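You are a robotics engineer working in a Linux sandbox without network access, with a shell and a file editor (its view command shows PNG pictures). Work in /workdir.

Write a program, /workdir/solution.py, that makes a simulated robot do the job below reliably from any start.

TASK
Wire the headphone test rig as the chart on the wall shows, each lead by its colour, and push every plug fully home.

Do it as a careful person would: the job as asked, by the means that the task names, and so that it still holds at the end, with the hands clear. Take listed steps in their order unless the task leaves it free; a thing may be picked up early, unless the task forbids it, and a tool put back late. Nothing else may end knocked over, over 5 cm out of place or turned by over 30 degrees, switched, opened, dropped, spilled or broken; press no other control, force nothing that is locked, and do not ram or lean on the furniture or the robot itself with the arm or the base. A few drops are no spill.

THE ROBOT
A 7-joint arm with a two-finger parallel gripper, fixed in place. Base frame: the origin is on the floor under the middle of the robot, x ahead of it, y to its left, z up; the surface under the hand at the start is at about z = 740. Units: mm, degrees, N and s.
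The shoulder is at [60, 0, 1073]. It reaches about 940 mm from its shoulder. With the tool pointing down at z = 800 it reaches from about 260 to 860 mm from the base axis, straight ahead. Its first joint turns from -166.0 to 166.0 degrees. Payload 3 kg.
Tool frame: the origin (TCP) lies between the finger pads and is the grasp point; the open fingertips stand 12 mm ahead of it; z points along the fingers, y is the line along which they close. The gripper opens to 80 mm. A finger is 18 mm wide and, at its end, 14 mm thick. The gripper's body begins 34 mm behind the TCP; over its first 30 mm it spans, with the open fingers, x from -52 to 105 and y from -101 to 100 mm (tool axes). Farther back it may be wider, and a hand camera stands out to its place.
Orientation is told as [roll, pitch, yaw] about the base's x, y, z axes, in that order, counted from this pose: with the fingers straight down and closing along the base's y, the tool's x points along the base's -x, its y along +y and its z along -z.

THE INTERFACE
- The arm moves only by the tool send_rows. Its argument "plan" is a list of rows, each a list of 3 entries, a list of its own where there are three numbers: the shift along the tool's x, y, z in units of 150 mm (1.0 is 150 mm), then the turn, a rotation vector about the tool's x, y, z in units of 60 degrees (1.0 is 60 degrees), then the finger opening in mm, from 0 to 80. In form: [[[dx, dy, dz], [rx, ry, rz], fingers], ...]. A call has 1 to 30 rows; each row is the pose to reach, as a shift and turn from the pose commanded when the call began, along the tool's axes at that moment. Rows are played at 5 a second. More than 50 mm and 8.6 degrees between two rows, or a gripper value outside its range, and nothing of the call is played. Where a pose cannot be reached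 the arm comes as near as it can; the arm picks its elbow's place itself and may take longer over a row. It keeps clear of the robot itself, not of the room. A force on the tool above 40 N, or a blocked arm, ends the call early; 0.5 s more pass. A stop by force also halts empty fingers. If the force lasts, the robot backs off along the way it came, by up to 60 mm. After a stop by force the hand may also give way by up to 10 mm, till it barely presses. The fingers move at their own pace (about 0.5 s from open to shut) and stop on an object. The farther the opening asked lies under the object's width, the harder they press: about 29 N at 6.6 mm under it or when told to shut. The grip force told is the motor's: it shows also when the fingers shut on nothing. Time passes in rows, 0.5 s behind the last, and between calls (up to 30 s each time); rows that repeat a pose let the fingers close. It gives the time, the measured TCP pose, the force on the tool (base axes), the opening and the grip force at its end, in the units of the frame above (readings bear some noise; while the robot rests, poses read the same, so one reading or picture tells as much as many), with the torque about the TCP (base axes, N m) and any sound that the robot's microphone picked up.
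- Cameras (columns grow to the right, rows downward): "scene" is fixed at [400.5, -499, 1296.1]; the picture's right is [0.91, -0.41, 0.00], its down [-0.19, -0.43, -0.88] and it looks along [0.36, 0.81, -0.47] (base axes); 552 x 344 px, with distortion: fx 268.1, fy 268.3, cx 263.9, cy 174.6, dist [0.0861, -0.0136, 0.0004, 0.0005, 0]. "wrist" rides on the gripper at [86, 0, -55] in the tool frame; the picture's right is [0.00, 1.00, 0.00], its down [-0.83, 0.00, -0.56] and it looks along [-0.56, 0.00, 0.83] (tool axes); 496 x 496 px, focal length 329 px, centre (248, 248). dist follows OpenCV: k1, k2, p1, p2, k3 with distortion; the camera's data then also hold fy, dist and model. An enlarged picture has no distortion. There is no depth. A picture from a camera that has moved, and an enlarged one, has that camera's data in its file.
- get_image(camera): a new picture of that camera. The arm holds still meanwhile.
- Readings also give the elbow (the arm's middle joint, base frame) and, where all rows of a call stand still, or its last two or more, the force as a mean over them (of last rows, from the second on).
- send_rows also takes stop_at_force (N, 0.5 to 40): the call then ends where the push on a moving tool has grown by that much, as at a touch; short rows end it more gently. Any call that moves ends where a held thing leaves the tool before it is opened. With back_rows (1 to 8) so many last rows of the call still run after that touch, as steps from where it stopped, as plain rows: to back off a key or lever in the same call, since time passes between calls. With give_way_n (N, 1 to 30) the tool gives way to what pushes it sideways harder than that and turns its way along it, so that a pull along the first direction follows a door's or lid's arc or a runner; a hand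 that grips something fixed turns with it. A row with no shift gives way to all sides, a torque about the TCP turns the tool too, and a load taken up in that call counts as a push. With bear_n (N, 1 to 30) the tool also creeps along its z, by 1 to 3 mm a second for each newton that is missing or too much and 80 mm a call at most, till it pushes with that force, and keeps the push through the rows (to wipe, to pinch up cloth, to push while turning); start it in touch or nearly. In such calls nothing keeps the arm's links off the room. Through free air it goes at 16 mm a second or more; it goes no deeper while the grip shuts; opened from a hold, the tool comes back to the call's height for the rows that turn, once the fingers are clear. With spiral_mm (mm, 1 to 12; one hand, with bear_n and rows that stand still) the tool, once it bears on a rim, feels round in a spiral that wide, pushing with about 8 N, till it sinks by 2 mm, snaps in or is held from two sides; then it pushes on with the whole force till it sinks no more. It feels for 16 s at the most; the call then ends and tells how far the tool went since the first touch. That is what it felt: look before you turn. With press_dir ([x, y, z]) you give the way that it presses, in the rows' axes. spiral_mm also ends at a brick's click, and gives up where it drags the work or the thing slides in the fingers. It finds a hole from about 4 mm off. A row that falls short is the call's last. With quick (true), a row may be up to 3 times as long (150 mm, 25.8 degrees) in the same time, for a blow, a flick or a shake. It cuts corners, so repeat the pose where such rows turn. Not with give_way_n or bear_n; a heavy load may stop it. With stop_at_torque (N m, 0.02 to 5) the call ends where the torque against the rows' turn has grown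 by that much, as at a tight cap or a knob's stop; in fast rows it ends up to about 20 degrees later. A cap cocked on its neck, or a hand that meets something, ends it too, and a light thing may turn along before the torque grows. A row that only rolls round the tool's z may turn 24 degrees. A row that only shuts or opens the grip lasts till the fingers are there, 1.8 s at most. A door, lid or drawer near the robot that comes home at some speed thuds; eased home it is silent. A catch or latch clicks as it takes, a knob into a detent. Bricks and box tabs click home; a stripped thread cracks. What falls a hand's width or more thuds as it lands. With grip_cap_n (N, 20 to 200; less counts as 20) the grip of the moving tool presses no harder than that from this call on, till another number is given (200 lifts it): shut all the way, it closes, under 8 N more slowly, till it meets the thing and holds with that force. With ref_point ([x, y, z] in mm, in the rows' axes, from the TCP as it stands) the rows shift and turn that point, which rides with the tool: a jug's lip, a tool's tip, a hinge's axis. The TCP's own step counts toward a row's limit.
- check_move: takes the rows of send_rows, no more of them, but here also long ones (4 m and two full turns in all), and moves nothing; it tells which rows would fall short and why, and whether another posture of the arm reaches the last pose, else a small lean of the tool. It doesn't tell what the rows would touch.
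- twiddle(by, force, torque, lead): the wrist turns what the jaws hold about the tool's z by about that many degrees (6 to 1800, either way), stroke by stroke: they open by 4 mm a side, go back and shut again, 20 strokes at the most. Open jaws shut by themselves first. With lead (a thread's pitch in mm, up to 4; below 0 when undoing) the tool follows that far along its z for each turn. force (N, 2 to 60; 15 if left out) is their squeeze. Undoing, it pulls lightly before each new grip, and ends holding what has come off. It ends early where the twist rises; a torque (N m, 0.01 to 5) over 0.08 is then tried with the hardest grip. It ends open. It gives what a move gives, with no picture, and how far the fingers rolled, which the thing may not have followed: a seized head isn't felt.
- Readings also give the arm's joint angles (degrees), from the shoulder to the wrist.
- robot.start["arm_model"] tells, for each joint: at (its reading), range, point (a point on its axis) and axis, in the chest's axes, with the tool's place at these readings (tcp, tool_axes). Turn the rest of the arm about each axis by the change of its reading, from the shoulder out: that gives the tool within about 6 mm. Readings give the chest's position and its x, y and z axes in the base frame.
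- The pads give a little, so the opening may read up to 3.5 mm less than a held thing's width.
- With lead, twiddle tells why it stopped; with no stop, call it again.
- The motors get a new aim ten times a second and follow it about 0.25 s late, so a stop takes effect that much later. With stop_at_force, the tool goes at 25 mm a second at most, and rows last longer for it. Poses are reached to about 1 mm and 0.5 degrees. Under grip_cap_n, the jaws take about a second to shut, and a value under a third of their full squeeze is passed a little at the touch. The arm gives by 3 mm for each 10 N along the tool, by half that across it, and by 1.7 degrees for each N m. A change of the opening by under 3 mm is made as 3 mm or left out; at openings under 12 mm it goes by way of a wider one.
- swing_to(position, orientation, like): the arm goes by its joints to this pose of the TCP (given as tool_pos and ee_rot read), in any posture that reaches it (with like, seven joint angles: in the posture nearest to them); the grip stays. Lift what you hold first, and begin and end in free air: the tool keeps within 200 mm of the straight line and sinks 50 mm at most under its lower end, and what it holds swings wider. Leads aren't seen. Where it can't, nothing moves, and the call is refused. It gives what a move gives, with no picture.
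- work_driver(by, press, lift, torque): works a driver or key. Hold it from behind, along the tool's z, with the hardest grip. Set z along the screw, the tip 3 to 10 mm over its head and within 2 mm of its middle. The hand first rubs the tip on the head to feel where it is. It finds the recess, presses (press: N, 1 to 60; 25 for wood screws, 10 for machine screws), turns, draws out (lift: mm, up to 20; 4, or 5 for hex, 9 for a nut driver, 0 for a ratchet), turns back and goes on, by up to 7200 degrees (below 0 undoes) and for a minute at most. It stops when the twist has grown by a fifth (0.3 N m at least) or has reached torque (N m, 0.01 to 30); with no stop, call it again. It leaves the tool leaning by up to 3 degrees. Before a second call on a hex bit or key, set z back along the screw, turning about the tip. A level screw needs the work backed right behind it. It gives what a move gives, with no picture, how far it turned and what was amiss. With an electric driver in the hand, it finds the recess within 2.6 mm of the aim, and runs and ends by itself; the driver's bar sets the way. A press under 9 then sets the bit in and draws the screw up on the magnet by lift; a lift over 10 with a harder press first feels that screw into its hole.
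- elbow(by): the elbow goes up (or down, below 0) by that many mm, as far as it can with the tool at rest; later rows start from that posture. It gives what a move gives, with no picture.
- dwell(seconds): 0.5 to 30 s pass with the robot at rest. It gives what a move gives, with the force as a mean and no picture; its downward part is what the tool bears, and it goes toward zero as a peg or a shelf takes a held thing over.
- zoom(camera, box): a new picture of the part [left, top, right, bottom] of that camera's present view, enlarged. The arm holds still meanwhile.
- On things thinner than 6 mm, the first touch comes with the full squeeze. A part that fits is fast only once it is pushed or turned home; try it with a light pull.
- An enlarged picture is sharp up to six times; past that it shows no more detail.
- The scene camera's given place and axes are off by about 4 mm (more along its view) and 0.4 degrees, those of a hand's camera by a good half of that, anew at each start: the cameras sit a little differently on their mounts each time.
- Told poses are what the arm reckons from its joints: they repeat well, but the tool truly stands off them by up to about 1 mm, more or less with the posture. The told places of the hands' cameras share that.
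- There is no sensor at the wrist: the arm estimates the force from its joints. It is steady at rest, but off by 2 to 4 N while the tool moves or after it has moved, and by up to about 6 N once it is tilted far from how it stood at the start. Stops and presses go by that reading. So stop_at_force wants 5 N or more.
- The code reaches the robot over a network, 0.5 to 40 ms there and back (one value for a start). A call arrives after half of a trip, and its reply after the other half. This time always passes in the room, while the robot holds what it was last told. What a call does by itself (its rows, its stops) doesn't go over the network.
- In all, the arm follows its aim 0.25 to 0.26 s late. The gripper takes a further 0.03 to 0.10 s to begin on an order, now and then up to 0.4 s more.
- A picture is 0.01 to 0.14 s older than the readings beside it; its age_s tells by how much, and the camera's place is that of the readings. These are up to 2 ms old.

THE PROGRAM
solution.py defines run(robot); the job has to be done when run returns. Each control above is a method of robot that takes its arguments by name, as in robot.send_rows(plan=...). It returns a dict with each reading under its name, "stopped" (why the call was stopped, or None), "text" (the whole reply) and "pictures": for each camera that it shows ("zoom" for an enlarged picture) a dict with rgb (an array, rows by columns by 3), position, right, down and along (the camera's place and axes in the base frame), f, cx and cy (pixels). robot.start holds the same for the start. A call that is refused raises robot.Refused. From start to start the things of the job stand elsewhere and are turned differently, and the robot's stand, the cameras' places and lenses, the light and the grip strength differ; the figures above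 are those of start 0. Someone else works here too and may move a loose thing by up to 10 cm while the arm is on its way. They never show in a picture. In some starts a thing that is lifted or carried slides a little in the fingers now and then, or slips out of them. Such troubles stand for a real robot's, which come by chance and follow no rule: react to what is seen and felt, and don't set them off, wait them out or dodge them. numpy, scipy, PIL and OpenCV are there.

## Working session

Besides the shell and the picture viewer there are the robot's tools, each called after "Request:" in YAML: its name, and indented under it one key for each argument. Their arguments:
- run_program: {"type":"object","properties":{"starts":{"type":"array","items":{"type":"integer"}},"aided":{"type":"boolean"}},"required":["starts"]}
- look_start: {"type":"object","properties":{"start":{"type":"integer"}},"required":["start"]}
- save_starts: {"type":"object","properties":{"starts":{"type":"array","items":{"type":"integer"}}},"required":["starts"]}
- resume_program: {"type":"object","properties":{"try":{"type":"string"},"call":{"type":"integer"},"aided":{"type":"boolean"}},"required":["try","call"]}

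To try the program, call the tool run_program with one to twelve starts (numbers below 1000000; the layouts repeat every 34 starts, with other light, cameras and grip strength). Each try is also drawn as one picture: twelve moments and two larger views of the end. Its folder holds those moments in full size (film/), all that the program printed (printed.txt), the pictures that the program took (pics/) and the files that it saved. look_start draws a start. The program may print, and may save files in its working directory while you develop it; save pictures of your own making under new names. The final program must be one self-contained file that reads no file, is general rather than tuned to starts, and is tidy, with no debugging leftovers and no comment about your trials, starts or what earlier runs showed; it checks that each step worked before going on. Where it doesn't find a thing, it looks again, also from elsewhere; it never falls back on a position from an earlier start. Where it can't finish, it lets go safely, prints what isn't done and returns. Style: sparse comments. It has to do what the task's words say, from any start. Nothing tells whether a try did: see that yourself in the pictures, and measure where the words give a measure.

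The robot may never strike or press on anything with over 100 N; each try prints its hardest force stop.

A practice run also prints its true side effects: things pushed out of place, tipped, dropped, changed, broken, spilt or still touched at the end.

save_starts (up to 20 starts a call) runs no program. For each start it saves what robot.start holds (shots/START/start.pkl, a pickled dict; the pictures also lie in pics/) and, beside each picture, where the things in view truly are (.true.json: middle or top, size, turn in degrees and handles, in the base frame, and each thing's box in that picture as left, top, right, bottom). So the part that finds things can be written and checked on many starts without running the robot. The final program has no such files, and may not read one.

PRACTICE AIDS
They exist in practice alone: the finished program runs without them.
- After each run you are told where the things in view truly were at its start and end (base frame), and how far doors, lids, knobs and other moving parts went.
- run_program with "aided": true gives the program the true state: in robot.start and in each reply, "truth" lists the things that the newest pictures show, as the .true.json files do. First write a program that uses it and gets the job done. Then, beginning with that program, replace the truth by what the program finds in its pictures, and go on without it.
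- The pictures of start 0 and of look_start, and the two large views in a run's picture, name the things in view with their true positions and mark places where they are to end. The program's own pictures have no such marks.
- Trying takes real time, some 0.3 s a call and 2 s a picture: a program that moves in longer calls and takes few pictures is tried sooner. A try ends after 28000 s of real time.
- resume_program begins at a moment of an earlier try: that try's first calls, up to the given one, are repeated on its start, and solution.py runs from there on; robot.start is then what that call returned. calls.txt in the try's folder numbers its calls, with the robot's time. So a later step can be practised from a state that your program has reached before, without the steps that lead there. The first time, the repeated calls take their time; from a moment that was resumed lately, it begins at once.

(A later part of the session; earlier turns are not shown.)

```bash
cd /workdir && cat src/g_grasp.py src/h_arm.py
```

```text
FINGER_TIP, FINGER_HALF, FINGER_THICK = 12, 9, 14
CABLE_OPENING = 16
DEEPEST = 11.3  # how far toward the fingertips a plug may sit


def block(xs, ys, zs, cell):
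    axes = [np.linspace(low, high, int((high - low) / cell) + 2) for low, high in (xs, ys, zs)]
    return plane_grid(*axes).reshape(-1, 3)


def shell(xs, ys, zs, cell=9):
    points = block(xs, ys, zs, cell)
    return points[(np.isin(points[:, 0], xs) | np.isin(points[:, 1], ys) | (points[:, 2] == zs[1]))]


HAND = np.concatenate([shell((-22, 22), (-101, 101), (-85, -33)), shell((-52, -22), (-60, 30), (-85, -41)),
                       shell((22, 105), (-25, 25), (-85, -43))])


@functools.cache
def finger_points(inner, outer, zs, cell):
    one = block((-FINGER_HALF, FINGER_HALF), (inner, outer), zs, cell)
    return np.concatenate([one, one * [1, -1, 1]])


def hand_points(opening):
    return np.concatenate([HAND, finger_points(opening / 2, opening / 2 + 18, (-33, FINGER_TIP), 9)])


def obstacles(seated):
    """Upright blocks (x from, x to, y from, y to, top): the rig, its ear couplers, the next table's tray, seated plugs."""
    fixed = [(0, BOX_DEPTH, -RIG_HALF, RIG_HALF, BOX_TOP), (26, 90, -174, -21, BOX_TOP + 18),
             (-320, -60, -800, -472, BENCH_Z + 56)]
    return np.array(fixed + [(-45, 0, y - 7, y + 7, SOCKET_Z + 7) for y in SOCKET_Y[list(seated)]])


def clearance(points, blocks):
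    x, y, z = points.T[:, :, None]
    x0, x1, y0, y1, top = blocks.T
    return np.max([x0 - x, x - x1, y0 - y, y - y1, z - top], 0).min()


class Clutter:
    """Where leads lie or hang round a place: all that has a lead's colour in every view that shows it."""

    def __init__(self, sights, middle, span):
        axis = np.arange(-span, span + 1.0)
        self.corner = middle[:2] - span - 0.5
        self.grid = plane_grid(middle[0] + axis, middle[1] + axis, BENCH_Z + np.arange(2, 56, 4))
        spots = [(tints.view.project(self.grid), tints.view.shows(self.grid)) for tints in sights]
        known = sum(seen.astype(int) for _, seen in spots) >= 2
        self.solid = {}
        for colour in COLOURS:
            votes = [np.where(seen, sample(tints.map(colour), uv), 1) for tints, (uv, seen) in zip(sights, spots)]
            self.solid[colour] = (np.min(votes, 0) > 0.5) & known
        self.update()

    def update(self):
        self.plan = np.any(list(self.solid.values()), (0, 3)).astype(np.float32)

    def leave_out(self, plug):
        offset = self.grid - plug.centre
        along = offset @ plug.axis
        aside = np.abs(offset @ unit(np.cross(UP, plug.axis)))
        inside = (along > -BODY_HALF - BOOT - 10) & (along < BODY_HALF + plug.pin + 2) & (aside < plug.radius + 1.5)
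        for colour in (plug.colour, 'white'):
            self.solid[colour] &= ~inside
        self.update()

    def over_pin(self, plug):
        pin = plug.along(np.arange(BODY_HALF - 4, BODY_HALF + plug.pin + 3))
        return self.at(pin + np.multiply.outer([-10, 0, 10], heading(plug.yaw + 90))[:, None]).sum() > 4

    def at(self, points):
        return sample(self.plan, (points[..., :2] - self.corner)[..., ::-1], fill=0)


def cable_beside(tints, plug):
    """Whether a cable lies so close along the plug that the fingers would take it up too."""
    bed = Frame(turn(UP * plug.yaw), plug.centre).at_height(BENCH_Z + CABLE_RADIUS)
    strips = [bed(plane_grid(np.arange(-13, 6, 2), side * (plug.radius + np.arange(1.5, 5)), [0])) for side in (-1, 1)]
    return any((tints.at(colour, strip) > 0.85).any(1).mean() > 0.5
               for colour in COLOURS if colour != plug.colour for strip in strips)


class Grasp:
    """Where the tool takes a plug, with which opening, and how the plug then lies in the tool frame."""

    def __init__(self, plug, floor, back, skew, pitch, roll, play):
        a = np.radians(abs(wrap(2 * skew)) / 2)
        self.opening = 2 * (plug.radius / np.cos(a) + FINGER_HALF * np.tan(a) + play)
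        R = tool_axes(roll, pitch, plug.yaw + skew)
        drop = np.abs(R[2]) @ [FINGER_HALF, self.opening / 2 + FINGER_THICK, FINGER_TIP]
        spot = plug.along(-back)
        self.depth = max(BENCH_Z + floor + drop - spot[2], 6) / -R[2, 2]
        self.tool = Frame(R, spot - self.depth * R[:, 2])
        axis = unit(turn(UP * wrap(2 * skew) / 2) @ plug.axis @ R * [1, 0, 1])
        self.held = plug.at(UP * self.depth + back * axis, axis)
        self.crowding = 0


def placing(held, tip, roll):
    """The tool pose that holds the plug level and square to the panels, with its tip at a place."""
    R = turn(AHEAD * roll) @ tool_axes(0, np.degrees(np.arctan2(-held.axis[2], -held.axis[0])), 0)
    return Frame(R, tip - R @ held.tip)


def pose_cost(arm, tool, opening, blocks):
    """How near a pose comes to the arm's limits and to the things round the hand; infinite if too near."""
    if not arm.reaches(tool):
        return np.inf
    strain = 3 * ramp(arm.spare_reach(tool), 25, 0) + ramp(arm.stretch(tool), CRAMPED + 45, CRAMPED)
    room = min(clearance(tool(hand_points(opening)), blocks), tool(HAND)[:, 2].min() - BENCH_Z)
    return strain + max(7 - room, 0) * 0.5 if room > 2 else np.inf


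def plan_seat(arm, held, socket, blocks):
    """Gives (cost, roll): rolling the hand about the plug, toward the shoulder, gains reach at far sockets."""
    tip = held.seated(socket).tip
    side = np.sign(tip[1] - arm.shoulder[1])
    best = (np.inf, 0)
    for roll in 0, 4, 8, 11, 14:
        if roll * 0.12 < best[0]:
            best = min(best, (roll * 0.12 + pose_cost(arm, placing(held, tip, side * roll), 2 * held.radius, blocks), side * roll))
    return best


def plan_grasp(arm, plug, blocks, socket=None, clutter=None, floor=1.0):
    """The best grasp that keeps `floor` over the bench, or None; with a socket, one that lets the plug be seated there."""
    options = sorted((abs(back - 4) * 0.15 + (skew / 20) ** 2 + abs(pitch + 8) * 0.06 + abs(roll) * 0.3 + (5 - play) * 0.3,
                      back, skew, pitch, roll, play)
                     for back in (4, 0, 8, 11) for skew in (0, -12, 12, -24, 24, -36, 36)
                     for pitch in (-8, -2, -14, -20, -27, -35) for roll in (0, -6, 6) for play in (5, 3))
    least, best = np.inf, None
    for cost, *option in options:
        if cost >= least:
            break
        grasp = Grasp(plug, floor, *option)
        if grasp.depth > DEEPEST or not arm.reaches(grasp.tool):
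            continue
        if clutter:
            bounds = 0, plug.radius + 1, grasp.opening / 2, grasp.opening / 2 + FINGER_THICK
            over, swept, under = (clutter.at(grasp.tool(finger_points(inner, outer, (0, FINGER_TIP), 1.8)))
                                  for inner, outer in zip(bounds, bounds[1:]))
            grasp.crowding = 8 * over.mean() + 25 * swept.mean() + 12 * under.mean() + 2 * under.max() * max(grasp.depth - 8, 0)
            cost += grasp.crowding
        if cost < least:
            cost += pose_cost(arm, grasp.tool, grasp.opening, blocks)
        if cost < least and socket is not None:
            cost += plan_seat(arm, grasp.held, socket, blocks)[0]
        if cost < least:
            least, best = cost, grasp
            grasp.note = (round(cost, 1), option, round(grasp.crowding, 1))  # dbg
    return best


def plan_rest(arm, grasp, anchor, partner, site, blocks):
    """The tool pose that lays a held plug on a free spot: near where it lay, or well before the socket it comes from.

    partner gives the place of the lead's other leg, which is not to be crossed."""
    origin = grasp.tool.shifted(UP * (BENCH_Z + 4 - grasp.tool(hand_points(grasp.opening))[:, 2].min()))
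    if grasp.tool.p[2] > SOCKET_Z:
        origin = origin.shifted(-200 * AHEAD)

    def cost(shift):
        tool = origin.shifted(shift)
        plug = grasp.held.moved(tool)
        strain = 0 if anchor is None else ramp(np.linalg.norm(plug.centre - anchor), 170, 230)
        crossing = ramp(min(partner.nearest(plug.spine() - share * shift).min() for share in (0, 0.3, 0.6)), 45, 15)
        return site.cost(plug) + np.linalg.norm(shift) / 60 + 8 * (strain + crossing) + pose_cost(arm, tool, grasp.opening, blocks)

    span = np.arange(-90, 91, 15)
    return origin.shifted(min(sorted(plane_grid(span, span, [0]).reshape(-1, 3), key=np.linalg.norm), key=cost))


def cable_grasps(arm, lead, site, blocks, tried):
    """Upright poses that take the lead by its cable, as (cost, tool, length of cable to the plug), best first."""
    grasps, hand = [], hand_points(CABLE_OPENING)
    tips = finger_points(0, CABLE_OPENING / 2 + FINGER_THICK, (FINGER_TIP, FINGER_TIP), 4)
    whole = len(lead.plugs) == 2
    for tail in lead.tails:
        for k, flip in itertools.product(range(4, len(tail) - 1), (0, 180)):
            tool = pose([*tail[k, :2], BENCH_Z + FINGER_TIP], bearing(tail[k - 1] - tail[k + 1]) + flip)
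            if arm.reaches(tool) and clearance(tool(hand), blocks) > 3:
                cost = ((len(tail) - k) * 0.15 if whole else k * 0.06) + abs(wrap(bearing(tool.R[:, 1]) - 90)) / 200
                cost += 5 * ramp(site.nearest(tool(tips)).min(), 10, 2) + 4 * ramp(loop_distance(tool(tips), site.loops), 12, 0)
                cost += sum(2 * ramp(np.linalg.norm(tool.p - place), 25, 10) for place in tried)
                grasps.append((cost + 10 * ramp(tool.p[0], -315, -335), tool, k * TRACE_STEP))
    return sorted(grasps, key=lambda grasp: grasp[0])


def plan_tow(arm, lead, sockets, anchor, site, later, blocks, tried):
    """Where to take the cable and where to draw it, so that the plugs come to lie free. Gives two poses, or None.

    anchor is where the cable leaves the lead's seated plug, if there is one; later are the loops yet to be made."""
    best = (np.inf if anchor is None else 11, None)
    for first_cost, tool, length in cable_grasps(arm, lead, site, blocks, tried)[:12:4]:
        trailer = unit((tool.p - lead.front) * [1, 1, 0])
        for distance, veer in itertools.product(range(30, 220, 15), range(-90, 91, 10)):
            pull = distance * heading(bearing(trailer) + veer)
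            motion = towing(lead, tool.p, pull)
            goal = motion @ tool
            if goal.p[0] < -350 or not -380 < goal.p[1] < 400:
                continue
            if anchor is not None and np.linalg.norm(goal.p - anchor) > CABLE_LENGTH - length - 35:
                continue
            moved = lead.moved(motion)
            cost = first_cost + distance / 100 + (veer / 70) ** 2 + ramp(goal.p[0], -315, -350)
            cost += min(wiring_cost(moved, sockets, end, site) for end in (0, -1)) + 0.5 * sum(map(site.cost, moved.plugs))
            cost += 0.5 * sum(map(later.covered, moved.plugs)) + 8 * np.mean(site.nearest(moved.points) < 12)
            if (cost < best[0] and arm.reaches(arm.eased(goal)) and abs(arm.wrist_turn(goal) - arm.wrist_turn(tool)) < 150
                    and clearance(goal(hand_points(CABLE_OPENING)), blocks) > 3):
                best = (cost, (tool, goal))
                note = [(p.centre[:2].round(), round(p.yaw)) for p in moved.plugs], length, round(first_cost, 1), round(cost, 1)  # dbg
    trace('tow', best[1] and note)
    return best[1]
CRAMPED = 255  # the arm twists itself where its wrist comes nearer to the shoulder


class Blocked(Exception):
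    """A move through free air met something or fell short."""


class Arm:
    """Moves the tool and takes pictures, both in the rig's frame once that is known."""

    def __init__(self, robot):
        self.robot = robot
        self.rig = Frame()
        self.reading = robot.start
        self.gap = 80.0
        self.aim = self.tool
        self.mount = self.tool.inverse() @ told_camera(robot.start['pictures']['wrist'])
        self.mount_error = Frame()
        self.lens = View(robot.start['pictures']['wrist'])
        self.sounds = ''
        model = robot.start['arm_model']
        shoulder, elbow, wrist = np.array(model['point'])[[1, 3, 5]]
        hand = np.array(model['tool_axes']) @ (np.array(model['tcp']) - wrist)
        self.shoulder = shoulder + robot.start['chest position']
        self.length = np.linalg.norm(elbow - shoulder) + np.linalg.norm(wrist - elbow)
        self.wrist_middle = np.mean(model['range'][-1])
        self.wrist_offset, self.hand_length = np.hypot(hand[0], hand[1]), hand[2]

    @property
    def tool(self):
        return self.rig.inverse() @ Frame(tool_axes(*self.reading['ee_rot']), self.reading['tool_pos'])

    @property
    def force(self):
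        return np.array(self.reading['force']) @ self.rig.R

    @property
    def holding(self):
        return self.gap == 0 and self.reading['finger_gap'] > 1

    def set_rig(self, rig):
        change = rig.inverse() @ self.rig
        self.aim, self.shoulder, self.rig = change @ self.aim, change(self.shoulder), rig

    def stretch(self, tool):
        """How far the wrist is from the shoulder at this pose."""
        axis = tool.R[:, 2]
        v = tool.p - self.hand_length * axis - self.shoulder
        along = v @ axis
        return np.hypot(np.linalg.norm(v - along * axis) - self.wrist_offset, along)

    def spare_reach(self, tool):
        return self.length - self.stretch(tool)

    def wrist_turn(self, tool):
        """How far the last joint stands from the middle of its range at this pose."""
        return wrap(bearing(tool.R[:, 1]) - 90 - bearing(tool.p - self.shoulder) + self.wrist_middle)

    def reaches(self, tool):
        return CRAMPED < self.stretch(tool) < self.length - 5 and abs(self.wrist_turn(tool)) < 150

    def eased(self, tool):
        """The pose, leaned away from the robot by as much as keeps the arm from cramping."""
        axis = heading(bearing(tool.p - self.shoulder) + 90)
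        leaned = [Frame(turn(axis * lean) @ tool.R, tool.p) for lean in range(0, 22, 3)]
        return max(leaned, key=lambda tool: min(self.stretch(tool), CRAMPED + 45))

    def unwind(self):
        """Where the joints have wandered from the plain posture, takes that up again, high over the bench."""
        joints = self.reading['joint angles']
        if abs(joints[2]) < 40 and abs(joints[4]) < 70:
            return
        self.play(self.path([self.eased(self.aim.at_height(max(self.aim.p[2], BOX_TOP + 170)))], 30))
        perch = self.rig @ self.viewpoint([-140, self.aim.p[1], BENCH_Z], 360, 0)
        angles = Rotation.from_matrix(perch.R @ tool_axes(0, 0, 0)).as_euler('xyz', degrees=True)
        azimuth = float(bearing(perch.p - self.rig(self.shoulder)))
        self.reading = self.robot.swing_to(position=perch.p.tolist(), orientation=angles.tolist(),
                                           like=[azimuth, 15, 0, 115, 0, 75, azimuth - float(angles[2])])
        trace('NOTE unwind', joints, self.reading['joint angles'])
        self.aim = self.tool

    def path(self, stations, step):
        poses, last = [], self.aim
        for goal in stations:
            swing = self.wrist_turn(goal) - self.wrist_turn(last)
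            swing += wrap(bearing(goal.R[:, 1]) - bearing(last.R[:, 1]) - swing)
            shift, lean = goal.p - last.p, turn_of(turn(-UP * swing) @ goal.R @ last.R.T)
            count = int(max(np.linalg.norm(shift) / step, np.linalg.norm(lean + UP * swing) / 8)) + 1
            poses += [Frame(turn(UP * swing * k) @ turn(lean * k) @ last.R, last.p + shift * k)
                      for k in np.arange(1, count + 1) / count]
            last = goal
        return poses

    def play(self, poses, **options):
        """Sends the poses as rows. Tells whether all of them were played."""
        for first in range(0, len(poses), 30):
            batch = poses[first:first + 30]
            rows = [self.aim.inverse() @ goal for goal in batch]
            plan = [[(row.p / 150).tolist(), (turn_of(row.R) / 60).tolist(), float(self.gap)] for row in rows]
            self.reading = self.robot.send_rows(plan=plan, **options)
            self.aim = batch[-1]
            self.sounds += ' '.join(line for line in self.reading['text'].splitlines() if 'heard' in line)
            if self.reading['stopped']:
                self.aim = self.tool
                return False
        return True

    def go(self, *stations, gap=None, step=40.0, rest=0):
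        """A move through free air."""
        self.gap = self.gap if gap is None else gap
        goal = stations[-1]
        done = self.play(self.path(stations, step) + [goal] * rest)
        shift, spin = self.tool.p - goal.p, turn_of(self.tool.R @ goal.R.T)
        # The robot's own aim isn't told; with no load it is where the tool stands, give or take some friction.
        trust = 0.3 if np.linalg.norm(shift) < 1.3 and np.linalg.norm(spin) < 0.6 else 1.0
        self.aim = Frame(turn(spin * trust) @ goal.R, goal.p + shift * trust)
        if not done or np.linalg.norm(shift) > 12:
            raise Blocked(self.reading['stopped'] or 'the pose is out of reach')

    def feel(self, *stations, force=13, step=4):
        """A slow move that ends where it meets a resistance. Tells whether it got to its end."""
        return self.play(self.path(stations, step), stop_at_force=force)

    def descend(self, goal):
        """Feels its way down to a pose; the last bit goes by the measured height, as the bench may be very near."""
        if self.feel(goal.shifted(UP * 2)):
            self.feel(self.aim.shifted(UP * max(goal.p[2] - self.tool.p[2], -3)))

    def rise(self):
        """Lifts the empty hand so high that a cable caught on a finger is felt, and steps out from under such a one."""
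        top = self.eased(self.aim.at_height(max(self.aim.p[2], BOX_TOP + 105)))
        for side in 0, 50, -50, 90, -90:
            spot = top.shifted(side * top.R[:, 1] * [1, 1, 0])
            detour = [self.aim.at_height(BOX_TOP + 35), spot.at_height(BOX_TOP + 35)] if side else []
            if self.feel(*detour, spot, step=10):
                return
            trace('NOTE snagged', self.tool.p.round(), self.force.round(1))
            self.grip(80)

    def bear(self, way, force, spiral):
        self.play([self.aim] * 5, bear_n=force, press_dir=(way @ self.aim.R).tolist(), spiral_mm=spiral)

    def grip(self, gap):
        self.gap = gap
        self.play([self.aim] * 2)
        return self.reading['finger_gap']

    def view_of(self, picture):
        told = self.rig.inverse() @ told_camera(picture)
        return View(picture, told @ self.mount_error, told @ self.mount.inverse(), self.reading['finger_gap'])

    def look(self):
        return self.view_of(self.robot.get_image(camera='wrist')['pictures']['wrist'])

    def find_mount(self):
        """Takes the camera's told place on the hand anew, with the arm at rest."""
        camera = told_camera(self.robot.get_image(camera='wrist')['pictures']['wrist'])
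        self.mount = (self.rig @ self.tool).inverse() @ camera
        trace('mount', self.mount.p.round(2), self.mount.R[:, 2].round(4))

    def zoom(self, target, span):
        """An enlarged picture of what lies within `span` of the target."""
        self.lens.camera = self.tool @ self.mount @ self.mount_error
        half = min(span * self.lens.focal[0] / np.linalg.norm(target - self.lens.camera.p), self.lens.size[0] / 2)
        middle = np.clip(self.lens.project(target), half, self.lens.size - half)
        box = np.concatenate([middle - half, middle + half]).astype(int).tolist()
        return self.view_of(self.robot.zoom(camera='wrist', box=box)['pictures']['zoom'])

    def viewpoint(self, target, distance, slant, yaw=0.0, off_axis=26):
        """A pose that shows the target clear of the fingers, from `slant` off the vertical or as near as reach allows."""
        for slant in np.arange(slant, slant + 50, 6):
            a = np.radians(slant)
            eye = np.asarray(target) - distance * (np.sin(a) * heading(yaw) - np.cos(a) * UP)
            R = tool_axes(0, off_axis - slant, yaw)
            tool = Frame(R, eye - R @ self.mount.p)
            if self.spare_reach(tool) > 25:
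                break
        return tool
```

```bash
cd /workdir && cat src/z_test.py src/zz_fault.py src/zz_final.py t_x2.py t_x.py; cat lg.sh sm.sh ms.py sc.py
```

```text
DBG = {}


def trace(*a):
    line = ' '.join(str(x) for x in a)
    job = DBG.get('job')
    with open('log.txt', 'a') as f:
        f.write('%6.1f #%d %s\n' % (job.arm.reading['t'] if job else 0, DBG.get('n', 0), line))


def compare(label, plug):
    job, best = DBG['job'], None
    for t in DBG.get('truth') or []:
        if t['name'] == plug.colour + ' plug':
            a = np.radians(t.get('tilt', 0))
            ax = heading(t['yaw'] + 90) * np.sin(a) - UP * np.cos(a)
            q = plug.at(np.array(t['centre']) - ax * (10 if plug.wide else 2), ax).moved(job.arm.rig.inverse())
            if best is None or np.linalg.norm(q.centre - plug.centre) < np.linalg.norm(best.centre - plug.centre):
                best = q
    tilt = lambda p: np.degrees(np.arcsin(p.axis[2]))
    s = '%s %s yaw %.0f tilt %.1f' % (label, plug.centre.round(1), plug.yaw, tilt(plug))
    if best is not None and np.linalg.norm(best.centre - plug.centre) < 30:
        s += ' | err %s yaw %.1f | true z %.1f tilt %.0f' % ((plug.centre - best.centre).round(1), wrap(plug.yaw - best.yaw), best.centre[2], tilt(best))
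    trace(s)


class Spy:
    def __init__(self, robot):
        self._r, self.start, self.Refused = robot, robot.start, robot.Refused

    def __getattr__(self, name):
        def call(**kw):
            r = getattr(self._r, name)(**kw)
            DBG['n'] = DBG.get('n', 0) + 1
            if r.get('pictures'):
                DBG['truth'] = r.get('truth')
                arm = DBG['job'].arm
                DBG.setdefault('pics', []).append(dict(n=DBG['n'], name=name, truth=r.get('truth'), rig=(arm.rig.R, arm.rig.p), err=(arm.mount_error.R, arm.mount_error.p),
                                                       mount=(arm.mount.R, arm.mount.p), gap=arm.reading['finger_gap'], wood=DBG['job'].wood))
            if name == 'send_rows':
                heard = [l for l in r['text'].splitlines() if 'heard' in l]
                if (heard or r['stopped']) and 'spiral_mm' not in kw:
                    trace('NOTE', heard, r['stopped'])
                DBG.setdefault('joints', []).append(r['joint angles'])
            return r
        return call


def run(robot):
    import pickle
    DBG.clear()
    DBG['start'] = {k: robot.start[k] for k in ('arm_model', 'chest position')}
    job = DBG['job'] = Job(Spy(robot))
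    try:
        try:
            job.work()
        except job.troubles as trouble:
            print(f'Not done: {trouble}.')
        job.finish()
    finally:
        pickle.dump({k: v for k, v in DBG.items() if k != 'job'}, open('dbg.pkl', 'wb'))
        print('seated', len(job.seated))


def show_scan(job):
    g = plane_grid(np.arange(40, -360, -1.5), np.arange(450, -450, -1.5), [BENCH_Z + 3])
    best = np.full(g.shape[:2], 1e9)
    im = np.zeros(g.shape, np.uint8)
    for t in job.sights:
        d = np.where(t.view.shows(g), np.linalg.norm(g - t.view.camera.p, axis=-1), 2e9)
        m = d < best
        im[m] = sample(t.view.rgb, t.view.project(g))[m]
        best = np.minimum(best, d)
    px = lambda p: (int((450 - p[1]) / 1.5), int((40 - p[0]) / 1.5))
    for lead in job.leads.values():
        for tail, plug in zip(lead.tails, lead.plugs):
            for p in tail[::3]:
                cv2.circle(im, px(p), 1, (0, 0, 0), -1)
            cv2.line(im, px(plug.centre), px(plug.tip), (255, 0, 255), 1)
    cv2.putText(im, str(DBG['n']), (3, 16), 0, 0.55, (255, 0, 255), 2)
    DBG.setdefault('scans', []).append(im)


def show_grasp(clutter, grasp, plug):
    im = cv2.resize((np.dstack([clutter.plan] * 3) * 255).astype(np.uint8), None, fx=2, fy=2, interpolation=cv2.INTER_NEAREST)
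    pts = np.concatenate([grasp.tool(finger_points(grasp.opening / 2, grasp.opening / 2 + 14, (12, 12), 3)), plug.spine()])
    for q in ((pts[:, :2] - clutter.corner) * 2).astype(int):
        cv2.circle(im, (int(q[1]), int(q[0])), 1, (255, 0, 0), -1)
    im = im[::-1, ::-1].copy()
    cv2.putText(im, str(DBG['n']), (3, 16), 0, 0.55, (255, 0, 255), 2)
    DBG.setdefault('grasps', []).append(im)


_insert = Job.insert


def rng():
    if 'rng' not in DBG:
        DBG['rng'] = np.random.default_rng(int(DBG['job'].robot.start['pictures']['wrist']['rgb'].sum()))
    return DBG['rng']


def faulty_insert(self, held, socket):
    arm, u = self.arm, rng().random()
    if u < 0.3:
        roll = plan_seat(arm, self.grasp.held, socket, obstacles(self.seated))[1]
        clear = arm.aim.shifted(AHEAD * min(-60 - arm.aim.p[0], 0))
        before = placing(held, socket_place(socket) - 18 * AHEAD, roll)
        path = arm.path([clear, before.shifted(UP * 30), before], 20)
        k = int(rng().integers(1, len(path) + 1))
        arm.play(path[:k])
        trace('FAULT drop', held.colour, socket, k, len(path), arm.tool.p.round())
        arm.grip(24)
        arm.play([arm.aim] * 2)
        arm.grip(0)
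        raise Blocked('fault')
    if u < 0.45:
        tilt, shift = rng().uniform(-14, 14), rng().uniform(-1, 1, 3) * [6, 0, 3]
        trace('FAULT slide', held.colour, socket, round(tilt), shift.round(1))
        held = held.at(held.centre + shift, turn(LEFT * tilt) @ held.axis)
    return _insert(self, held, socket)


Job.insert = faulty_insert
def run(robot):
    job = Job(robot)
    try:
        job.work()
    except job.troubles as trouble:
        print(f'Not done: the wiring was broken off ({trouble}).')
    job.finish()
from t_x import *
seen=set(); out=[]
def under(a,b,sights):
    points = np.concatenate([ndimage.zoom(tail, (4, 1), order=1) for tail in a.tails])
    points = points[cKDTree(b.points).query(points)[0] < 8]
    return max(np.sort(t.at(b.colour, points) - t.at(a.colour, points))[-2] for t in sights)
for run in [os.path.basename(r) for r in sorted(glob.glob('runs/01[2-8]_start*'))]:
    st=int(run.split('start')[1])%34
    if (st in seen and st not in(4,6,9,20)) or run.startswith('016') or run.startswith('013'): continue
    seen.add(st)
    sights,leads=scan_leads(run)
    for a,b in itertools.combinations(leads.values(),2):
        if cKDTree(b.points[:,:2]).query(a.points[:,:2])[0].min()<3.5:
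            out.append(f'{st}:{a.colour[0]}{under(a,b,sights):.1f},{b.colour[0]}{under(b,a,sights):.1f}')
print(' '.join(out))
from dbg import *
class Stub: pass
def scan_leads(run,k=0):
    P=pics(run); L=[l.split() for l in open(f'runs/{run}/log.txt') if ' scan ' in l][k]
    n=int(L[1][1:]); ns=[m for m in P if m<=n][-int(L[3]):]
    sights=[Tints(getview(P[m]),P[m]['wood']) for m in ns]
    job=Stub(); job.kinds={c:Plug(c,c in('blue','yellow')) for c in COLOURS}; job.ghosts=lambda v,c:[]
    leads={}
    for c in COLOURS:
        ranked=sorted(sum([Job.loose_plugs(job,t,c) for t in sights],[]),key=lambda i:-i[0])
        pl=[p for k,(t,p) in enumerate(ranked) if all(np.linalg.norm(p.centre-o.centre)>11 for _,o in ranked[:k])][:2]
        if len(pl)==2: leads[c]=Lead(pl,[trace_cable(sights,p) for p in pl])
    return sights,leads
if __name__=='__main__':
  seen=set(); ims=[]
  for run in [os.path.basename(r) for r in sorted(glob.glob('runs/01[2-9]_start*'))]:
    st=int(run.split('start')[1])%34
    if st in seen or run.startswith('016') or run.startswith('013'): continue
    seen.add(st)
    try: sights,leads=scan_leads(run)
    except Exception as e: print(run,e); continue
    for a,b in itertools.combinations(leads.values(),2):
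        d=cKDTree(b.points[:,:2]).query(a.points[:,:2])[0]
        if d.min()<3.5:
            c=a.points[d<3.5].mean(0); t=min(sights,key=lambda t:np.linalg.norm((t.view.camera.p-c)[:2]))
            g=plane_grid(c[0]+np.arange(80,-80,-.8),c[1]+np.arange(80,-80,-.8),[743.])
            ims.append(label(sample(t.view.rgb,t.view.project(g)).astype(np.uint8),f'{st} {a.colour[0]}{int(a.lies_under(b,sights))} {b.colour[0]}{int(b.lies_under(a,sights))}',200))
  print(sorted(seen),len(ims)); montage(ims,8,'view/m.png')
#!/bin/bash
grep -E "${2:-==|grasp|RESULT|SETBACK|NOTE|FETCH|tow |order}" /workdir/runs/$1/log.txt | sed -E 's/np\.float(64|32)//g; s/array//g; s/stopped in row.*it sank.*//; s/\(the readings.*//; s/ +/ /g' | cut -c1-${3:-150}
#!/bin/bash
# summary of the runs with a prefix
for d in /workdir/runs/$1_start*; do r=$(basename $d); echo "--- $r tows $(grep -c FETCH $d/log.txt) slides $(grep -c 'slide back' $d/log.txt)"
./lg.sh $r "SETBACK|NOTE \['|NOTE put|left the tool|limit|FAULT|hidden \['|not seen" 120
./lg.sh $r "RESULT" 110 | awk '{n++; if ($6>1.6||$6<-1.6||$7<0.5) printf "%s%s%s:%s/%s ", $2,substr($4,1,1),$5,$6,$7} END {print n " results"}'; done; date
# ms.py size run:n,n run:n ...
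from dbg import *
size=int(sys.argv[1]); ims=[]
for a in sys.argv[2:]:
    r,ns=a.split(':'); P=pics(r)
    for n in ns.split(','):
        if '-' in n: lo,hi=map(int,n.split('-')); ks=[k for k in P if lo<=k<=hi]
        else: ks=[min(P,key=lambda k:abs(k-int(n)))]
        ims+=[label(load(P[k]['file'])['rgb'],f"{r.split('start')[1]}:{k}",size) for k in ks]
montage(ims,min(len(ims),1660//size),'view/m.png')
# sc.py run:slice ...
from dbg import *
ims=[]
for a in sys.argv[1:]:
    r,sl=a.split('@'); S=pickle.load(open(f'runs/{r}/dbg.pkl','rb'))['scans']
    ns=[int(l.split()[1][1:]) for l in open(f'runs/{r}/log.txt') if ' scan ' in l]
    for part in sl.split(','):
        lo,hi=map(int,(part+'-'+part).split('-')[:2]); ims+=[S[k] for k,n in enumerate(ns) if lo<=n<=hi]
montage(ims,4 if len(ims)>9 else 3,'view/m.png',(420,187) if len(ims)>9 else (550,245))
```

```bash
cd /workdir && cat src/a_geom.py src/b_rig.py src/c_calib.py src/d_chart.py src/e_plugs.py
```

```text
"""Wires the headphone test rig as the wall chart shows. Units: mm, degrees, N."""
import collections
import copy
import functools
import itertools

import cv2
import numpy as np
from scipy import ndimage
from scipy.optimize import least_squares
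from scipy.spatial import cKDTree
from scipy.spatial.transform import Rotation

AHEAD, LEFT, UP = np.eye(3)
BENCH_Z = 740.0

# The rig. Its frame: x into the front panels, y to the left, origin on the floor under their middle.
BOX_TOP = BENCH_Z + 78
BOX_DEPTH = 120
RIG_HALF = 302
SOCKET_Y = np.array([273, 231, 161, 119, 77, 35, -35, -77, -119, -161, -231, -273], float)
SOCKET_Z = BENCH_Z + 45
WIDE_SOCKETS = range(4, 8)
DARK_PANELS = range(2, 10)


def unit(v):
    return v / np.linalg.norm(v, axis=-1, keepdims=True)


def heading(yaw):
    a = np.radians(yaw)
    return np.array([np.cos(a), np.sin(a), 0.0])


def bearing(v):
    return np.degrees(np.arctan2(v[1], v[0]))


def wrap(angle):
    return (angle + 180) % 360 - 180


def turn(rotvec):
    return Rotation.from_rotvec(rotvec, degrees=True).as_matrix()


def turn_of(matrix):
    return Rotation.from_matrix(matrix).as_rotvec(degrees=True)


def tool_axes(roll, pitch, yaw):
    return Rotation.from_euler('xyz', [roll, pitch, yaw], degrees=True).as_matrix() @ np.diag([-1.0, 1.0, -1.0])


class Frame:
    """A rigid pose: axes as the columns of R, origin p."""

    def __init__(self, R=None, p=(0, 0, 0)):
        self.R = np.eye(3) if R is None else R
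        self.p = np.array(p, float)

    def __matmul__(self, other):
        return Frame(self.R @ other.R, self.R @ other.p + self.p)

    def __call__(self, points):
        return np.asarray(points, float) @ self.R.T + self.p

    def inverse(self):
        return Frame(self.R.T, -self.R.T @ self.p)

    def shifted(self, by):
        return Frame(self.R, self.p + by)

    def at_height(self, z):
        return Frame(self.R, [*self.p[:2], z])


def pose(p, yaw=0.0, pitch=0.0):
    return Frame(tool_axes(0, pitch, yaw), p)


def sample(image, uv, fill=None):
    """Bilinear lookup; pixel centres lie at half-integers."""
    uv = np.asarray(uv, np.float32)
    flat = uv.reshape(-1, 2) - 0.5
    count = len(flat)
    width = min(count, 1023) + 1
    grid = np.resize(flat, (count // width + 1, width, 2))
    mode = cv2.BORDER_REPLICATE if fill is None else cv2.BORDER_CONSTANT
    out = cv2.remap(image, grid, None, cv2.INTER_LINEAR, borderMode=mode, borderValue=(fill or 0,) * 4)
    return out.reshape((-1,) + image.shape[2:])[:count].reshape(uv.shape[:-1] + image.shape[2:])


class View:
    """A picture with its camera's pose (x right, y down, z along) and the tool's pose at that moment."""

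    def __init__(self, picture, camera=None, tool=None, gap=None):
        self.rgb = np.asarray(picture['rgb'], np.float32)
        self.camera = camera or told_camera(picture)
        self.focal = np.array([picture['f'], picture.get('fy', picture['f'])], float)
        self.centre = np.array([picture['cx'], picture['cy']], float)
        self.dist = picture.get('dist')
        self.tool, self.gap = tool, gap
        self.size = np.array(self.rgb.shape[1::-1])

    def project(self, points):
        q = (np.asarray(points, float) - self.camera.p) @ self.camera.R
        xy = np.clip(q[..., :2] / np.maximum(q[..., 2:], 1e-3), -20, 20)
        if self.dist is not None:
            r2 = np.minimum((xy ** 2).sum(-1, keepdims=True), 4)
            xy = xy * (1 + self.dist[0] * r2 + self.dist[1] * r2 ** 2)
        return xy * self.focal + self.centre

    def rays(self, uv):
        xy = (np.asarray(uv, float) - self.centre) / self.focal
        return np.concatenate([xy, np.ones_like(xy[..., :1])], -1) @ self.camera.R.T

    def on_plane(self, uv, axis, level):
        d = self.rays(uv)
        return self.camera.p + d * (level - self.camera.p[axis]) / d[..., axis:axis + 1]

    def shows(self, points, margin=2):
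        """Which points lie in the picture and are not behind a finger."""
        uv = self.project(points)
        seen = ((uv > margin) & (uv < self.size - margin)).all(-1)
        if self.tool is None:
            return seen
        to_tool = self.tool.inverse()
        eye, d = to_tool(self.camera.p), (np.asarray(points) - self.camera.p) @ self.tool.R
        run = np.minimum(d[..., :1], -1e-6)
        near, far = eye + d * (9 - eye[0]) / run, eye + d * (-9 - eye[0]) / run
        return seen & ~((near[..., 2] < 13.5) & (np.abs(far[..., 1]) > 0.47 * self.gap))


def told_camera(picture):
    axes = np.column_stack([picture['right'], picture['down'], picture['along']])
    return Frame(Rotation.from_matrix(axes).as_matrix(), picture['position'])


def chroma(rgb):
    """Log ratios red/green and blue/green, which shade leaves nearly alone."""
    logs = np.log(rgb + 8.0)
    return np.stack([logs[..., 0] - logs[..., 1], logs[..., 2] - logs[..., 1]], -1)


def ramp(x, low, high):
    return np.clip((x - low) / (high - low), 0, 1)


def plane_grid(xs, ys, zs):
    return np.squeeze(np.stack(np.meshgrid(xs, ys, zs, indexing='ij'), -1))
def find_rig(views):
    """Matches the row of pale, black, teal and grey box tops. Gives (score up to 1, rig frame in the base)."""
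    cell = 6.0
    axis = np.arange(-1200, 1201, cell)
    grid = plane_grid(axis, axis, [BOX_TOP])
    maps = np.zeros((4,) + grid.shape[:2], np.float32)
    count = np.zeros(grid.shape[:2], np.float32)
    for view in views:
        seen = view.shows(grid)
        rgb = sample(cv2.GaussianBlur(view.rgb, (0, 0), 1), view.project(grid))
        c = chroma(rgb)
        warmth = c[..., 0] - c[..., 1]
        level = rgb.max(-1) / np.percentile(view.rgb.max(-1), 85)
        teal = ramp(-warmth, 0.3, 0.45) * ramp(-c[..., 0], 0.15, 0.28) * ramp(c[..., 1], 0.55, 0.42)
        plain = ramp(np.abs(warmth), 0.34, 0.22)
        wood = ramp(warmth, 0.25, 0.4) * ramp(level, 0.35, 0.55)
        maps += seen * (np.stack([plain * ramp(level, 0.55, 0.75), plain * ramp(level, 0.72, 0.52), teal, wood]) - 0.3)
        count += seen
    maps /= np.maximum(count, 1) * 0.7
    span = np.arange(-62, 63) * cell
    offsets = plane_grid(span, span, [0.0])
    best = (-1.0, None)
    for yaw in range(-120, 121, 3):
        x, y = offsets @ heading(yaw), offsets @ heading(yaw + 90)
        row = (x > 0) & (x < BOX_DEPTH)
        parts = [row & (np.abs(y) > 202) & (np.abs(y) < RIG_HALF), row & (y > 6) & (y < 190),
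                 row & (y < -6) & (y > -190), (x < -90) & (x > -200) & (np.abs(y) < 250)]
        score = sum(weight * cv2.filter2D(layer, -1, (part / part.sum()).astype(np.float32))
                    for weight, layer, part in zip((0.25, 0.25, 0.4, 0.1), maps, parts))
        ahead = grid @ heading(yaw)
        score[(ahead < 350) | (np.hypot(grid[..., 0], grid[..., 1]) > 900)] = -1
        at = np.unravel_index(score.argmax(), score.shape)
        if score[at] > best[0]:
            best = (float(score[at]), Frame(turn(UP * yaw), grid[at] * [1, 1, 0]))
    return best
PAD_HALF, PAD_THICK, PAD_BACK, PAD_FRONT = 9.66, 8.93, -4.99, 8.87


def pad_lines(gap):
    """Edges of the black finger pads in the tool frame: (start, end, way out of the pad)."""
    x, back, front = PAD_HALF, PAD_BACK, PAD_FRONT
    lines = []
    for side in (-1, 1):
        inner, outer = side * (gap / 2 + 2.5), side * (gap / 2 + PAD_THICK)
        short = outer - side * 1.5
        lines += [([x, outer, front - 1.5], [x, outer, back + 1.5], [0, side, 0]),
                  ([x - 2, outer, back], [2 - x, outer, back], [0, side, 0]),
                  ([x, inner, front], [x, short, front], [0, 0, 1]),
                  ([-x, inner, back], [-x, short, back], [0, 0, -1])]
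    return np.array(lines, float)


def edge_normals(view, points, along, outward):
    uv = view.project(points)
    tangent = unit(view.project(points + 0.05 * along) - uv)
    normal = np.stack([-tangent[..., 1], tangent[..., 0]], -1)
    return uv, normal * np.sign(((view.project(points + 0.05 * outward) - uv) * normal).sum(-1, keepdims=True))


def peak_of(values):
    """Place and height of the highest value along the last axis, finer than a sample."""
    k = np.clip(values.argmax(-1), 1, values.shape[-1] - 2)[..., None]
    a, b, c = (np.take_along_axis(values, k + d, -1)[..., 0] for d in (-1, 0, 1))
    return k[..., 0] + np.clip((c - a) / np.maximum(2 * (2 * b - a - c), 1e-9), -1, 1), b


def find_pad_edges(view):
    """Gives (points in the tool frame, pixels on their edges, edge normals)."""
    lines = pad_lines(view.gap)
    local = lines[:, :1] + np.linspace(0, 1, 15)[:, None] * (lines[:, 1:2] - lines[:, :1])
    R = view.tool.R
    uv, normal = edge_normals(view, view.tool(local), (lines[:, 1:2] - lines[:, :1]) @ R.T, lines[:, 2:] @ R.T)
    grey = view.rgb.mean(-1)
    logs = np.log(cv2.GaussianBlur(grey, (0, 0), 0.8) + 10)
    steps = np.arange(-3, 3.01, 0.25)
    shifts = plane_grid(np.arange(-20, 21), np.arange(-20, 21), [0])[..., :2].reshape(-1, 1, 1, 2)
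    for finger in (slice(0, 4), slice(4, 8)):
        at, n = uv[finger] + shifts, normal[finger]
        contrast = np.minimum(sample(logs, at + 2 * n) - sample(logs, at - 2 * n), 0.5)
        uv[finger] += shifts[contrast.mean((1, 2)).argmax()]
    profile = sample(grey, uv[:, :, None] + steps[:, None] * normal[:, :, None]).mean(1)
    place, strength = peak_of(ndimage.gaussian_filter1d(profile, 3, order=1, mode='nearest'))
    found = uv[:, 7] + (steps[0] + 0.25 * place)[:, None] * normal[:, 7]
    clear = strength > 1.5
    return local[clear, 7], found[clear], normal[clear, 7]


def ring_template(socket, cell):
    axis = np.arange(-int(8.5 / cell), int(8.5 / cell) + 1) * cell
    r = np.hypot(*np.meshgrid(axis, axis))
    bore = 3.8 if socket in WIDE_SOCKETS else 2.4
    shape = ramp(r, bore - 0.2, bore + 0.6) * ramp(r, 6.7, 6.3)
    if socket not in DARK_PANELS:
        shape += 0.9 * ramp(r, 6.6, 7.0)
    return cv2.GaussianBlur(shape.astype(np.float32), (0, 0), 1.2)


def ring_scores(view, rig, socket, span, cell):
    """How well a socket's ring matches at places on the panel round it. Gives (scores, places)."""
    template = ring_template(socket, cell)
    edge, half = len(template) // 2, int(span / cell)
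    axis = np.arange(-half - edge, half + edge + 1) * cell
    grid = rig(plane_grid([0], SOCKET_Y[socket] + axis, SOCKET_Z + axis))
    scores = cv2.matchTemplate(sample(view.rgb.mean(-1), view.project(grid)), template, cv2.TM_CCOEFF_NORMED)
    whole = cv2.erode(view.shows(grid).astype(np.uint8), np.ones(template.shape, np.uint8))
    inner = (slice(edge, -edge),) * 2
    return scores * whole[inner], grid[inner]


def best_place(scores, places):
    i, j = np.unravel_index(scores.argmax(), scores.shape)
    at = np.array([peak_of(scores[i])[0], peak_of(scores[:, j])[0]]) + 0.5
    return sample(places.astype(np.float32), at).astype(float), scores[i, j]


def align_rig(views, rig):
    """Slides and turns a rough rig frame until its row of sockets falls on the rings seen."""
    tries = plane_grid(np.arange(-30, 31, 2.0), np.arange(-30, 31, 2.0), np.arange(-7, 7.1, 0.5)).reshape(-1, 3)
    angle = np.radians(tries[:, 2])
    total = np.zeros(len(tries))
    cell, span = 0.7, 63
    for view in views:
        eye = rig.inverse()(view.camera.p)
        for socket, y in enumerate(SOCKET_Y):
            scores = ring_scores(view, rig, socket, span, cell)[0]
            scores = cv2.dilate(ramp(scores, 0.45, 0.8), np.ones((7, 7), np.uint8))
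            at = np.column_stack([tries[:, 0] - y * np.sin(angle), tries[:, 1] + y * np.cos(angle), SOCKET_Z + 0 * angle])
            hit = eye + (at - eye) * eye[0] / (eye[0] - at[:, :1]) - [0, y, SOCKET_Z]
            total += sample(cv2.GaussianBlur(scores, (0, 0), 2), hit[:, :0:-1] / cell + len(scores) / 2, fill=0)
    dx, dy, yaw = tries[total.argmax()]
    return rig @ Frame(turn(UP * yaw), (dx, dy, 0))


def calibrate(views, rig):
    """Fits the rig's frame and the hand camera's mounting error to the sockets and the finger pads.

    Gives (rig frame, mounting error, the sockets that were seen where the fit puts them)."""
    told = [view.camera for view in views]
    blend = copy.copy(views[0])
    blend.rgb = np.mean([view.rgb for view in views], 0)
    pads, pad_uv, pad_normal = find_pad_edges(blend)
    views = [copy.copy(view) for view in views]

    def apply(x):
        error = Frame(turn(x[3:6]), x[:3])
        for view, camera in zip(views + [blend], told + told[:1]):
            view.camera = camera @ error
        return rig @ Frame(turn(UP * x[9]), x[6:9]), error

    def misfit(x, rings):
        frame = apply(x)[0]
        parts = [x / [2, 2, 3, 0.3, 0.3, 0.3, 20, 20, 1.0, 5],
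                 ((blend.project(blend.tool(pads)) - pad_uv) * pad_normal).sum(1) / 0.3]
        parts += [(view.project(frame(socket_place(socket))) - uv) / 0.5 for view, socket, uv in rings]
        return np.concatenate(parts)

    x = least_squares(misfit, np.zeros(10), args=([],), loss='soft_l1').x
    apply(x)
    rig = align_rig(views, rig)
    for span in (8, 4):
        frame, rings = apply(x)[0], []
        for view in views:
            for socket in range(12):
                place, score = best_place(*ring_scores(view, frame, socket, span, 0.5))
                if score > 0.65:
                    rings.append((view, socket, view.project(place)))
        x = least_squares(misfit, x, args=(rings,), loss='soft_l1', f_scale=2).x
    frame, error = apply(x)
    seen = {socket for view, socket, uv in rings if np.abs(view.project(frame(socket_place(socket))) - uv).max() < 2}
    trace('calibrate', x.round(2), len(rings), misfit(x, rings)[10 + len(pads):].std() * 0.5, misfit(x, rings)[10:10 + len(pads)].round(1))
    return frame, error, seen


def socket_place(socket):
    return np.array([0.0, SOCKET_Y[socket], SOCKET_Z])
# Chroma of each lead, counted from that of the bench's wood.
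COLOURS = {'white': (-0.16, 0.29), 'red': (0.89, 0.15), 'blue': (-0.57, 0.89),
           'yellow': (-0.02, -0.91), 'green': (-0.73, -0.20), 'orange': (0.41, -0.41)}
WALL_X = 260


def wood_colour(views):
    bench = plane_grid(np.arange(-300, -20, 8), np.arange(-400, 400, 8), [BENCH_Z])
    return np.median(np.concatenate([sample(view.rgb, view.project(bench[view.shows(bench)])) for view in views]), 0)


def read_chart(view, wood):
    """Finds the chart's row of dots, spaced like the sockets and two of a colour. Gives {colour: its two sockets}, or None."""
    cell = 1.5
    wall = plane_grid([WALL_X], np.arange(-450, 450, cell), np.arange(BOX_TOP, BOX_TOP + 450, cell))
    rgb = cv2.GaussianBlur(sample(view.rgb, view.project(wall)), (0, 0), 1.5)
    logs = cv2.blur(np.log(rgb + 20), (5, 5))
    contrast = np.minimum(*(np.linalg.norm(logs - np.roll(logs, side, 0), axis=-1) for side in (-9, 9)))
    contrast = np.where(view.shows(wall), np.minimum(contrast, 1.2), -20)
    tints = chroma(rgb) - chroma(wood)
    nearest = np.linalg.norm(tints[..., None, :] - np.array(list(COLOURS.values())), axis=-1).argmin(-1)
    layers = np.dstack([contrast] + [nearest == k for k in range(len(COLOURS))])
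    best, wiring = 5, None
    for scale in np.arange(0.5, 0.9, 0.01):
        dots = np.round((SOCKET_Y - SOCKET_Y[-1]) * scale / cell).astype(int)
        sums = sum(layers[dot:len(layers) - dots[0] + dot] for dot in dots)
        score = sums[..., 0] * (sums[..., 1:] == 2).all(-1)
        if score.max() > best:
            best, (across, height) = score.max(), np.unravel_index(score.argmax(), score.shape)
            row = nearest[across + dots, height]
            wiring = {colour: np.flatnonzero(row == k).tolist() for k, colour in enumerate(COLOURS)}
    return wiring
BODY_HALF, BOOT = 14, 10
CABLE_RADIUS, CABLE_LENGTH = 2, 280
FRONT_EDGE, REAR_EDGE = slice(20, 29), slice(29, None)  # among the points of an outline


class Plug:
    """A plug: the centre of its coloured body, and its axis toward the pin."""

    def __init__(self, colour, wide, centre=(0, 0, 0), axis=(1, 0, 0)):
        self.colour, self.wide = colour, wide
        self.radius, self.pin = (7, 30) if wide else (6, 14)
        self.centre, self.axis = np.array(centre, float), np.array(axis, float)

    def at(self, centre, axis):
        return Plug(self.colour, self.wide, centre, axis)

    def moved(self, frame):
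        return self.at(frame(self.centre), frame.R @ self.axis)

    def seated(self, socket):
        return self.at(socket_place(socket) - BODY_HALF * AHEAD, AHEAD)

    def along(self, distance):
        return self.centre + np.multiply.outer(distance, self.axis)

    def spine(self):
        return self.along(np.linspace(-BODY_HALF - BOOT, BODY_HALF + self.pin, 12))

    def footprint(self):
        """The plug's tip, the cable that is lifted with it, and the outsides of the fingers that take it."""
        aside = (self.radius + 16) * heading(self.yaw + 90)
        return np.array([self.tip, *self.along([-24, -48, -72]), self.along(-4) + aside, self.along(-4) - aside])

    @property
    def tip(self):
        return self.along(BODY_HALF + self.pin)

    @property
    def yaw(self):
        return bearing(self.axis)


class Tints:
    """Per pixel of a view, from 0 to 1: how much it is of each lead's colour, and how dark."""

    def __init__(self, view, wood):
        self.view = view
        smooth = cv2.GaussianBlur(view.rgb, (0, 0), 0.8)
        self.chroma = chroma(smooth) - chroma(wood).astype(np.float32)
        self.level = smooth.max(-1) / np.float32(wood.max())
        self.maps = {'dark': ramp(self.level, 0.55, 0.3)}

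    def map(self, colour):
        if colour not in self.maps:
            goal = np.array(COLOURS[colour], np.float32)
            share = self.chroma @ goal / (goal @ goal)
            cosine = self.chroma @ unit(goal) / np.maximum(np.linalg.norm(self.chroma, axis=-1), 1e-3)
            like = ramp(share, 0.2, 0.75) * ramp(cosine, 0.85, 0.94)
            if colour == 'white':
                like *= ramp(share, 2.0, 1.5) * ramp(self.level, 0.35, 0.5)
            if colour == 'blue':
                like *= ramp(share, 0.38, 0.5)
            self.maps[colour] = like.astype(np.float32)
        return self.maps[colour]

    def at(self, colour, points):
        return sample(self.map(colour), self.view.project(points), fill=0)


def plug_scores(tints, kind, centres, axes):
    """For each pose: how well the body matches, and how well the boot and the cable behind it."""
    ray = unit(centres - tints.view.camera.p)
    across = unit(np.cross(axes, ray))
    slant = np.minimum(np.abs((axes * ray).sum(-1, keepdims=True)), 0.9)
    end = BODY_HALF + 2.5 + kind.radius * slant / np.sqrt(1 - slant ** 2)

    def mean(colour, alongs, asides):
        return np.mean([tints.at(colour, centres + a * axes + b * across) for a in alongs for b in asides], 0)

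    colour, r, stops = kind.colour, kind.radius, np.linspace(-0.85, 0.85, 6) * BODY_HALF
    body = (mean(colour, stops, (-0.6 * r, 0, 0.6 * r)) - 0.6 * mean(colour, stops, (-r - 2.5, r + 2.5))
            - 0.4 * mean(colour, (-end, end), (-0.6 * r, 0.6 * r)))
    cable = np.max([mean(colour, -BODY_HALF - BOOT - np.array([3, 6, 9]), [b]) for b in (-2, 0, 2)], 0)
    tail = (mean('dark', -BODY_HALF - np.array([3, 5, 7]), (-1.5, 1.5)) + cable) / 2
    return body, tail


def find_plugs(tints, kind):
    """The plugs of one colour that lie on the bench in this view, best first."""
    view = tints.view
    grid = plane_grid(np.arange(-340, 160, 1.5), np.arange(-520, 480, 1.5), [BENCH_Z + kind.radius])
    thick = cv2.blur(tints.at(kind.colour, grid), (5, 5))
    places = grid[(thick > 0.65) & (cv2.blur(thick, (21, 21)) < 0.85)]
    places = places[view.shows(places, 10) & ((places[:, 0] < -4) | (np.abs(places[:, 1]) > RIG_HALF + 4))]
    yaws = np.array([heading(yaw) for yaw in range(0, 360, 10)])
    centres, axes = np.repeat(places, len(yaws), 0), np.tile(yaws, (len(places), 1))
    body, tail = plug_scores(tints, kind, centres, axes)
    score = np.where((body > 0.6) & (tail > 0.35), body + 0.5 * tail, 0)
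    plugs = []
    while score.any():
        best = score.argmax()
        plugs.append(kind.at(centres[best], axes[best]))
        trace('  found', kind.colour, centres[best].round(), round(plugs[-1].yaw), body[best].round(2), tail[best].round(2))
        offset = centres - centres[best]
        score[np.hypot(offset @ axes[best] / 2.5, offset @ np.cross(UP, axes[best])) < 9] = 0
    return plugs


def outline(plug, view, swell=0.0):
    """The body's sides and front, and where the cable enters the boot: (points, ways along, ways out of the colour)."""
    ray = unit(plug.centre - view.camera.p)
    across = unit(np.cross(plug.axis, ray))
    over = np.cross(plug.axis, across)
    radius, parts = plug.radius + swell, []
    for side in (-1, 1):
        parts += [(plug.along(a) + side * radius * across, plug.axis, side * across)
                  for a in np.linspace(-0.85, 0.85, 10) * BODY_HALF]
    bulge = over * np.sign(ray @ plug.axis)
    for a in np.radians(np.arange(30, 151, 15)):
        parts.append((plug.along(BODY_HALF + swell) + radius * (np.cos(a) * across + np.sin(a) * bulge),
                      np.cos(a) * bulge - np.sin(a) * across, plug.axis))
    parts += [(plug.along(-BODY_HALF - BOOT) + CABLE_RADIUS * over + b * across, across, plug.axis)
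              for b in np.linspace(-0.8, 0.8, 5)]
    return np.array(parts).transpose(1, 0, 2)


def find_outline(tints, plug, span):
    """Looks for the body's edge within `span` of its outline. Gives (pixels, edge normals, weights)."""
    view = tints.view
    points, along, outward = outline(plug, view)
    uv, normal = edge_normals(view, points, along, outward)
    scale = view.focal[0] / ((plug.centre - view.camera.p) @ view.camera.R[:, 2])
    steps = np.arange(-span - 1, span + 1.01, 0.1)
    profile = sample(tints.map(plug.colour), uv[:, None] + scale * steps[:, None] * normal[:, None])
    place, drop = peak_of(-ndimage.gaussian_filter1d(profile, 5, order=1, mode='nearest')[:, 10:-10])
    found = uv + scale * (0.1 * place - span)[:, None] * normal
    inside = ((uv > 3) & (uv < view.size - 3)).all(-1)
    return found, normal / scale, ramp(drop, 0.012, 0.035) * inside


def fit_plug(sights, plug, slack, spans=(4, 2, 1.2)):
    """Fits the plug's pose to its outline in the views.

    slack tells how far it may be off: along, aside, in height, in yaw and in tilt.
    Gives the plug, and the share found where the fit puts it: of the whole outline, and of its worse end."""
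    aside = unit(np.cross(UP, plug.axis))
    ways = np.array([plug.axis, aside, np.cross(plug.axis, aside)])
    slack = np.concatenate([slack, [0.25]])

    def posed(x):
        return plug.at(plug.centre + x[:3] @ ways, unit(plug.axis + np.radians(x[3:5]) @ ways[1:]))

    def errors(x, edges):
        return np.array([((tints.view.project(outline(posed(x), tints.view, x[5])[0]) - uv) * normal).sum(1)
                         for tints, (uv, normal, _) in zip(sights, edges)])

    def misfit(z, edges, weights):
        e = errors(z * slack, edges) / 0.3
        return np.concatenate([z, (weights * np.sign(e) * np.sqrt(np.log1p(e ** 2))).ravel()])

    z = np.zeros(6)
    for span in spans:
        edges = [find_outline(tints, posed(z * slack), span) for tints in sights]
        weights = np.array([edge[2] for edge in edges])
        z = least_squares(misfit, z, args=(edges, weights), xtol=1e-3, ftol=1e-3, max_nfev=15).x
    good = (np.abs(errors(z * slack, edges)) < 0.7) * weights
    trace('  fit', plug.colour, (z * slack).round(1), good.mean(1).round(2))
    return posed(z * slack), good.mean(1).min(), min(good[:, FRONT_EDGE].mean(), good[:, REAR_EDGE].mean())
```

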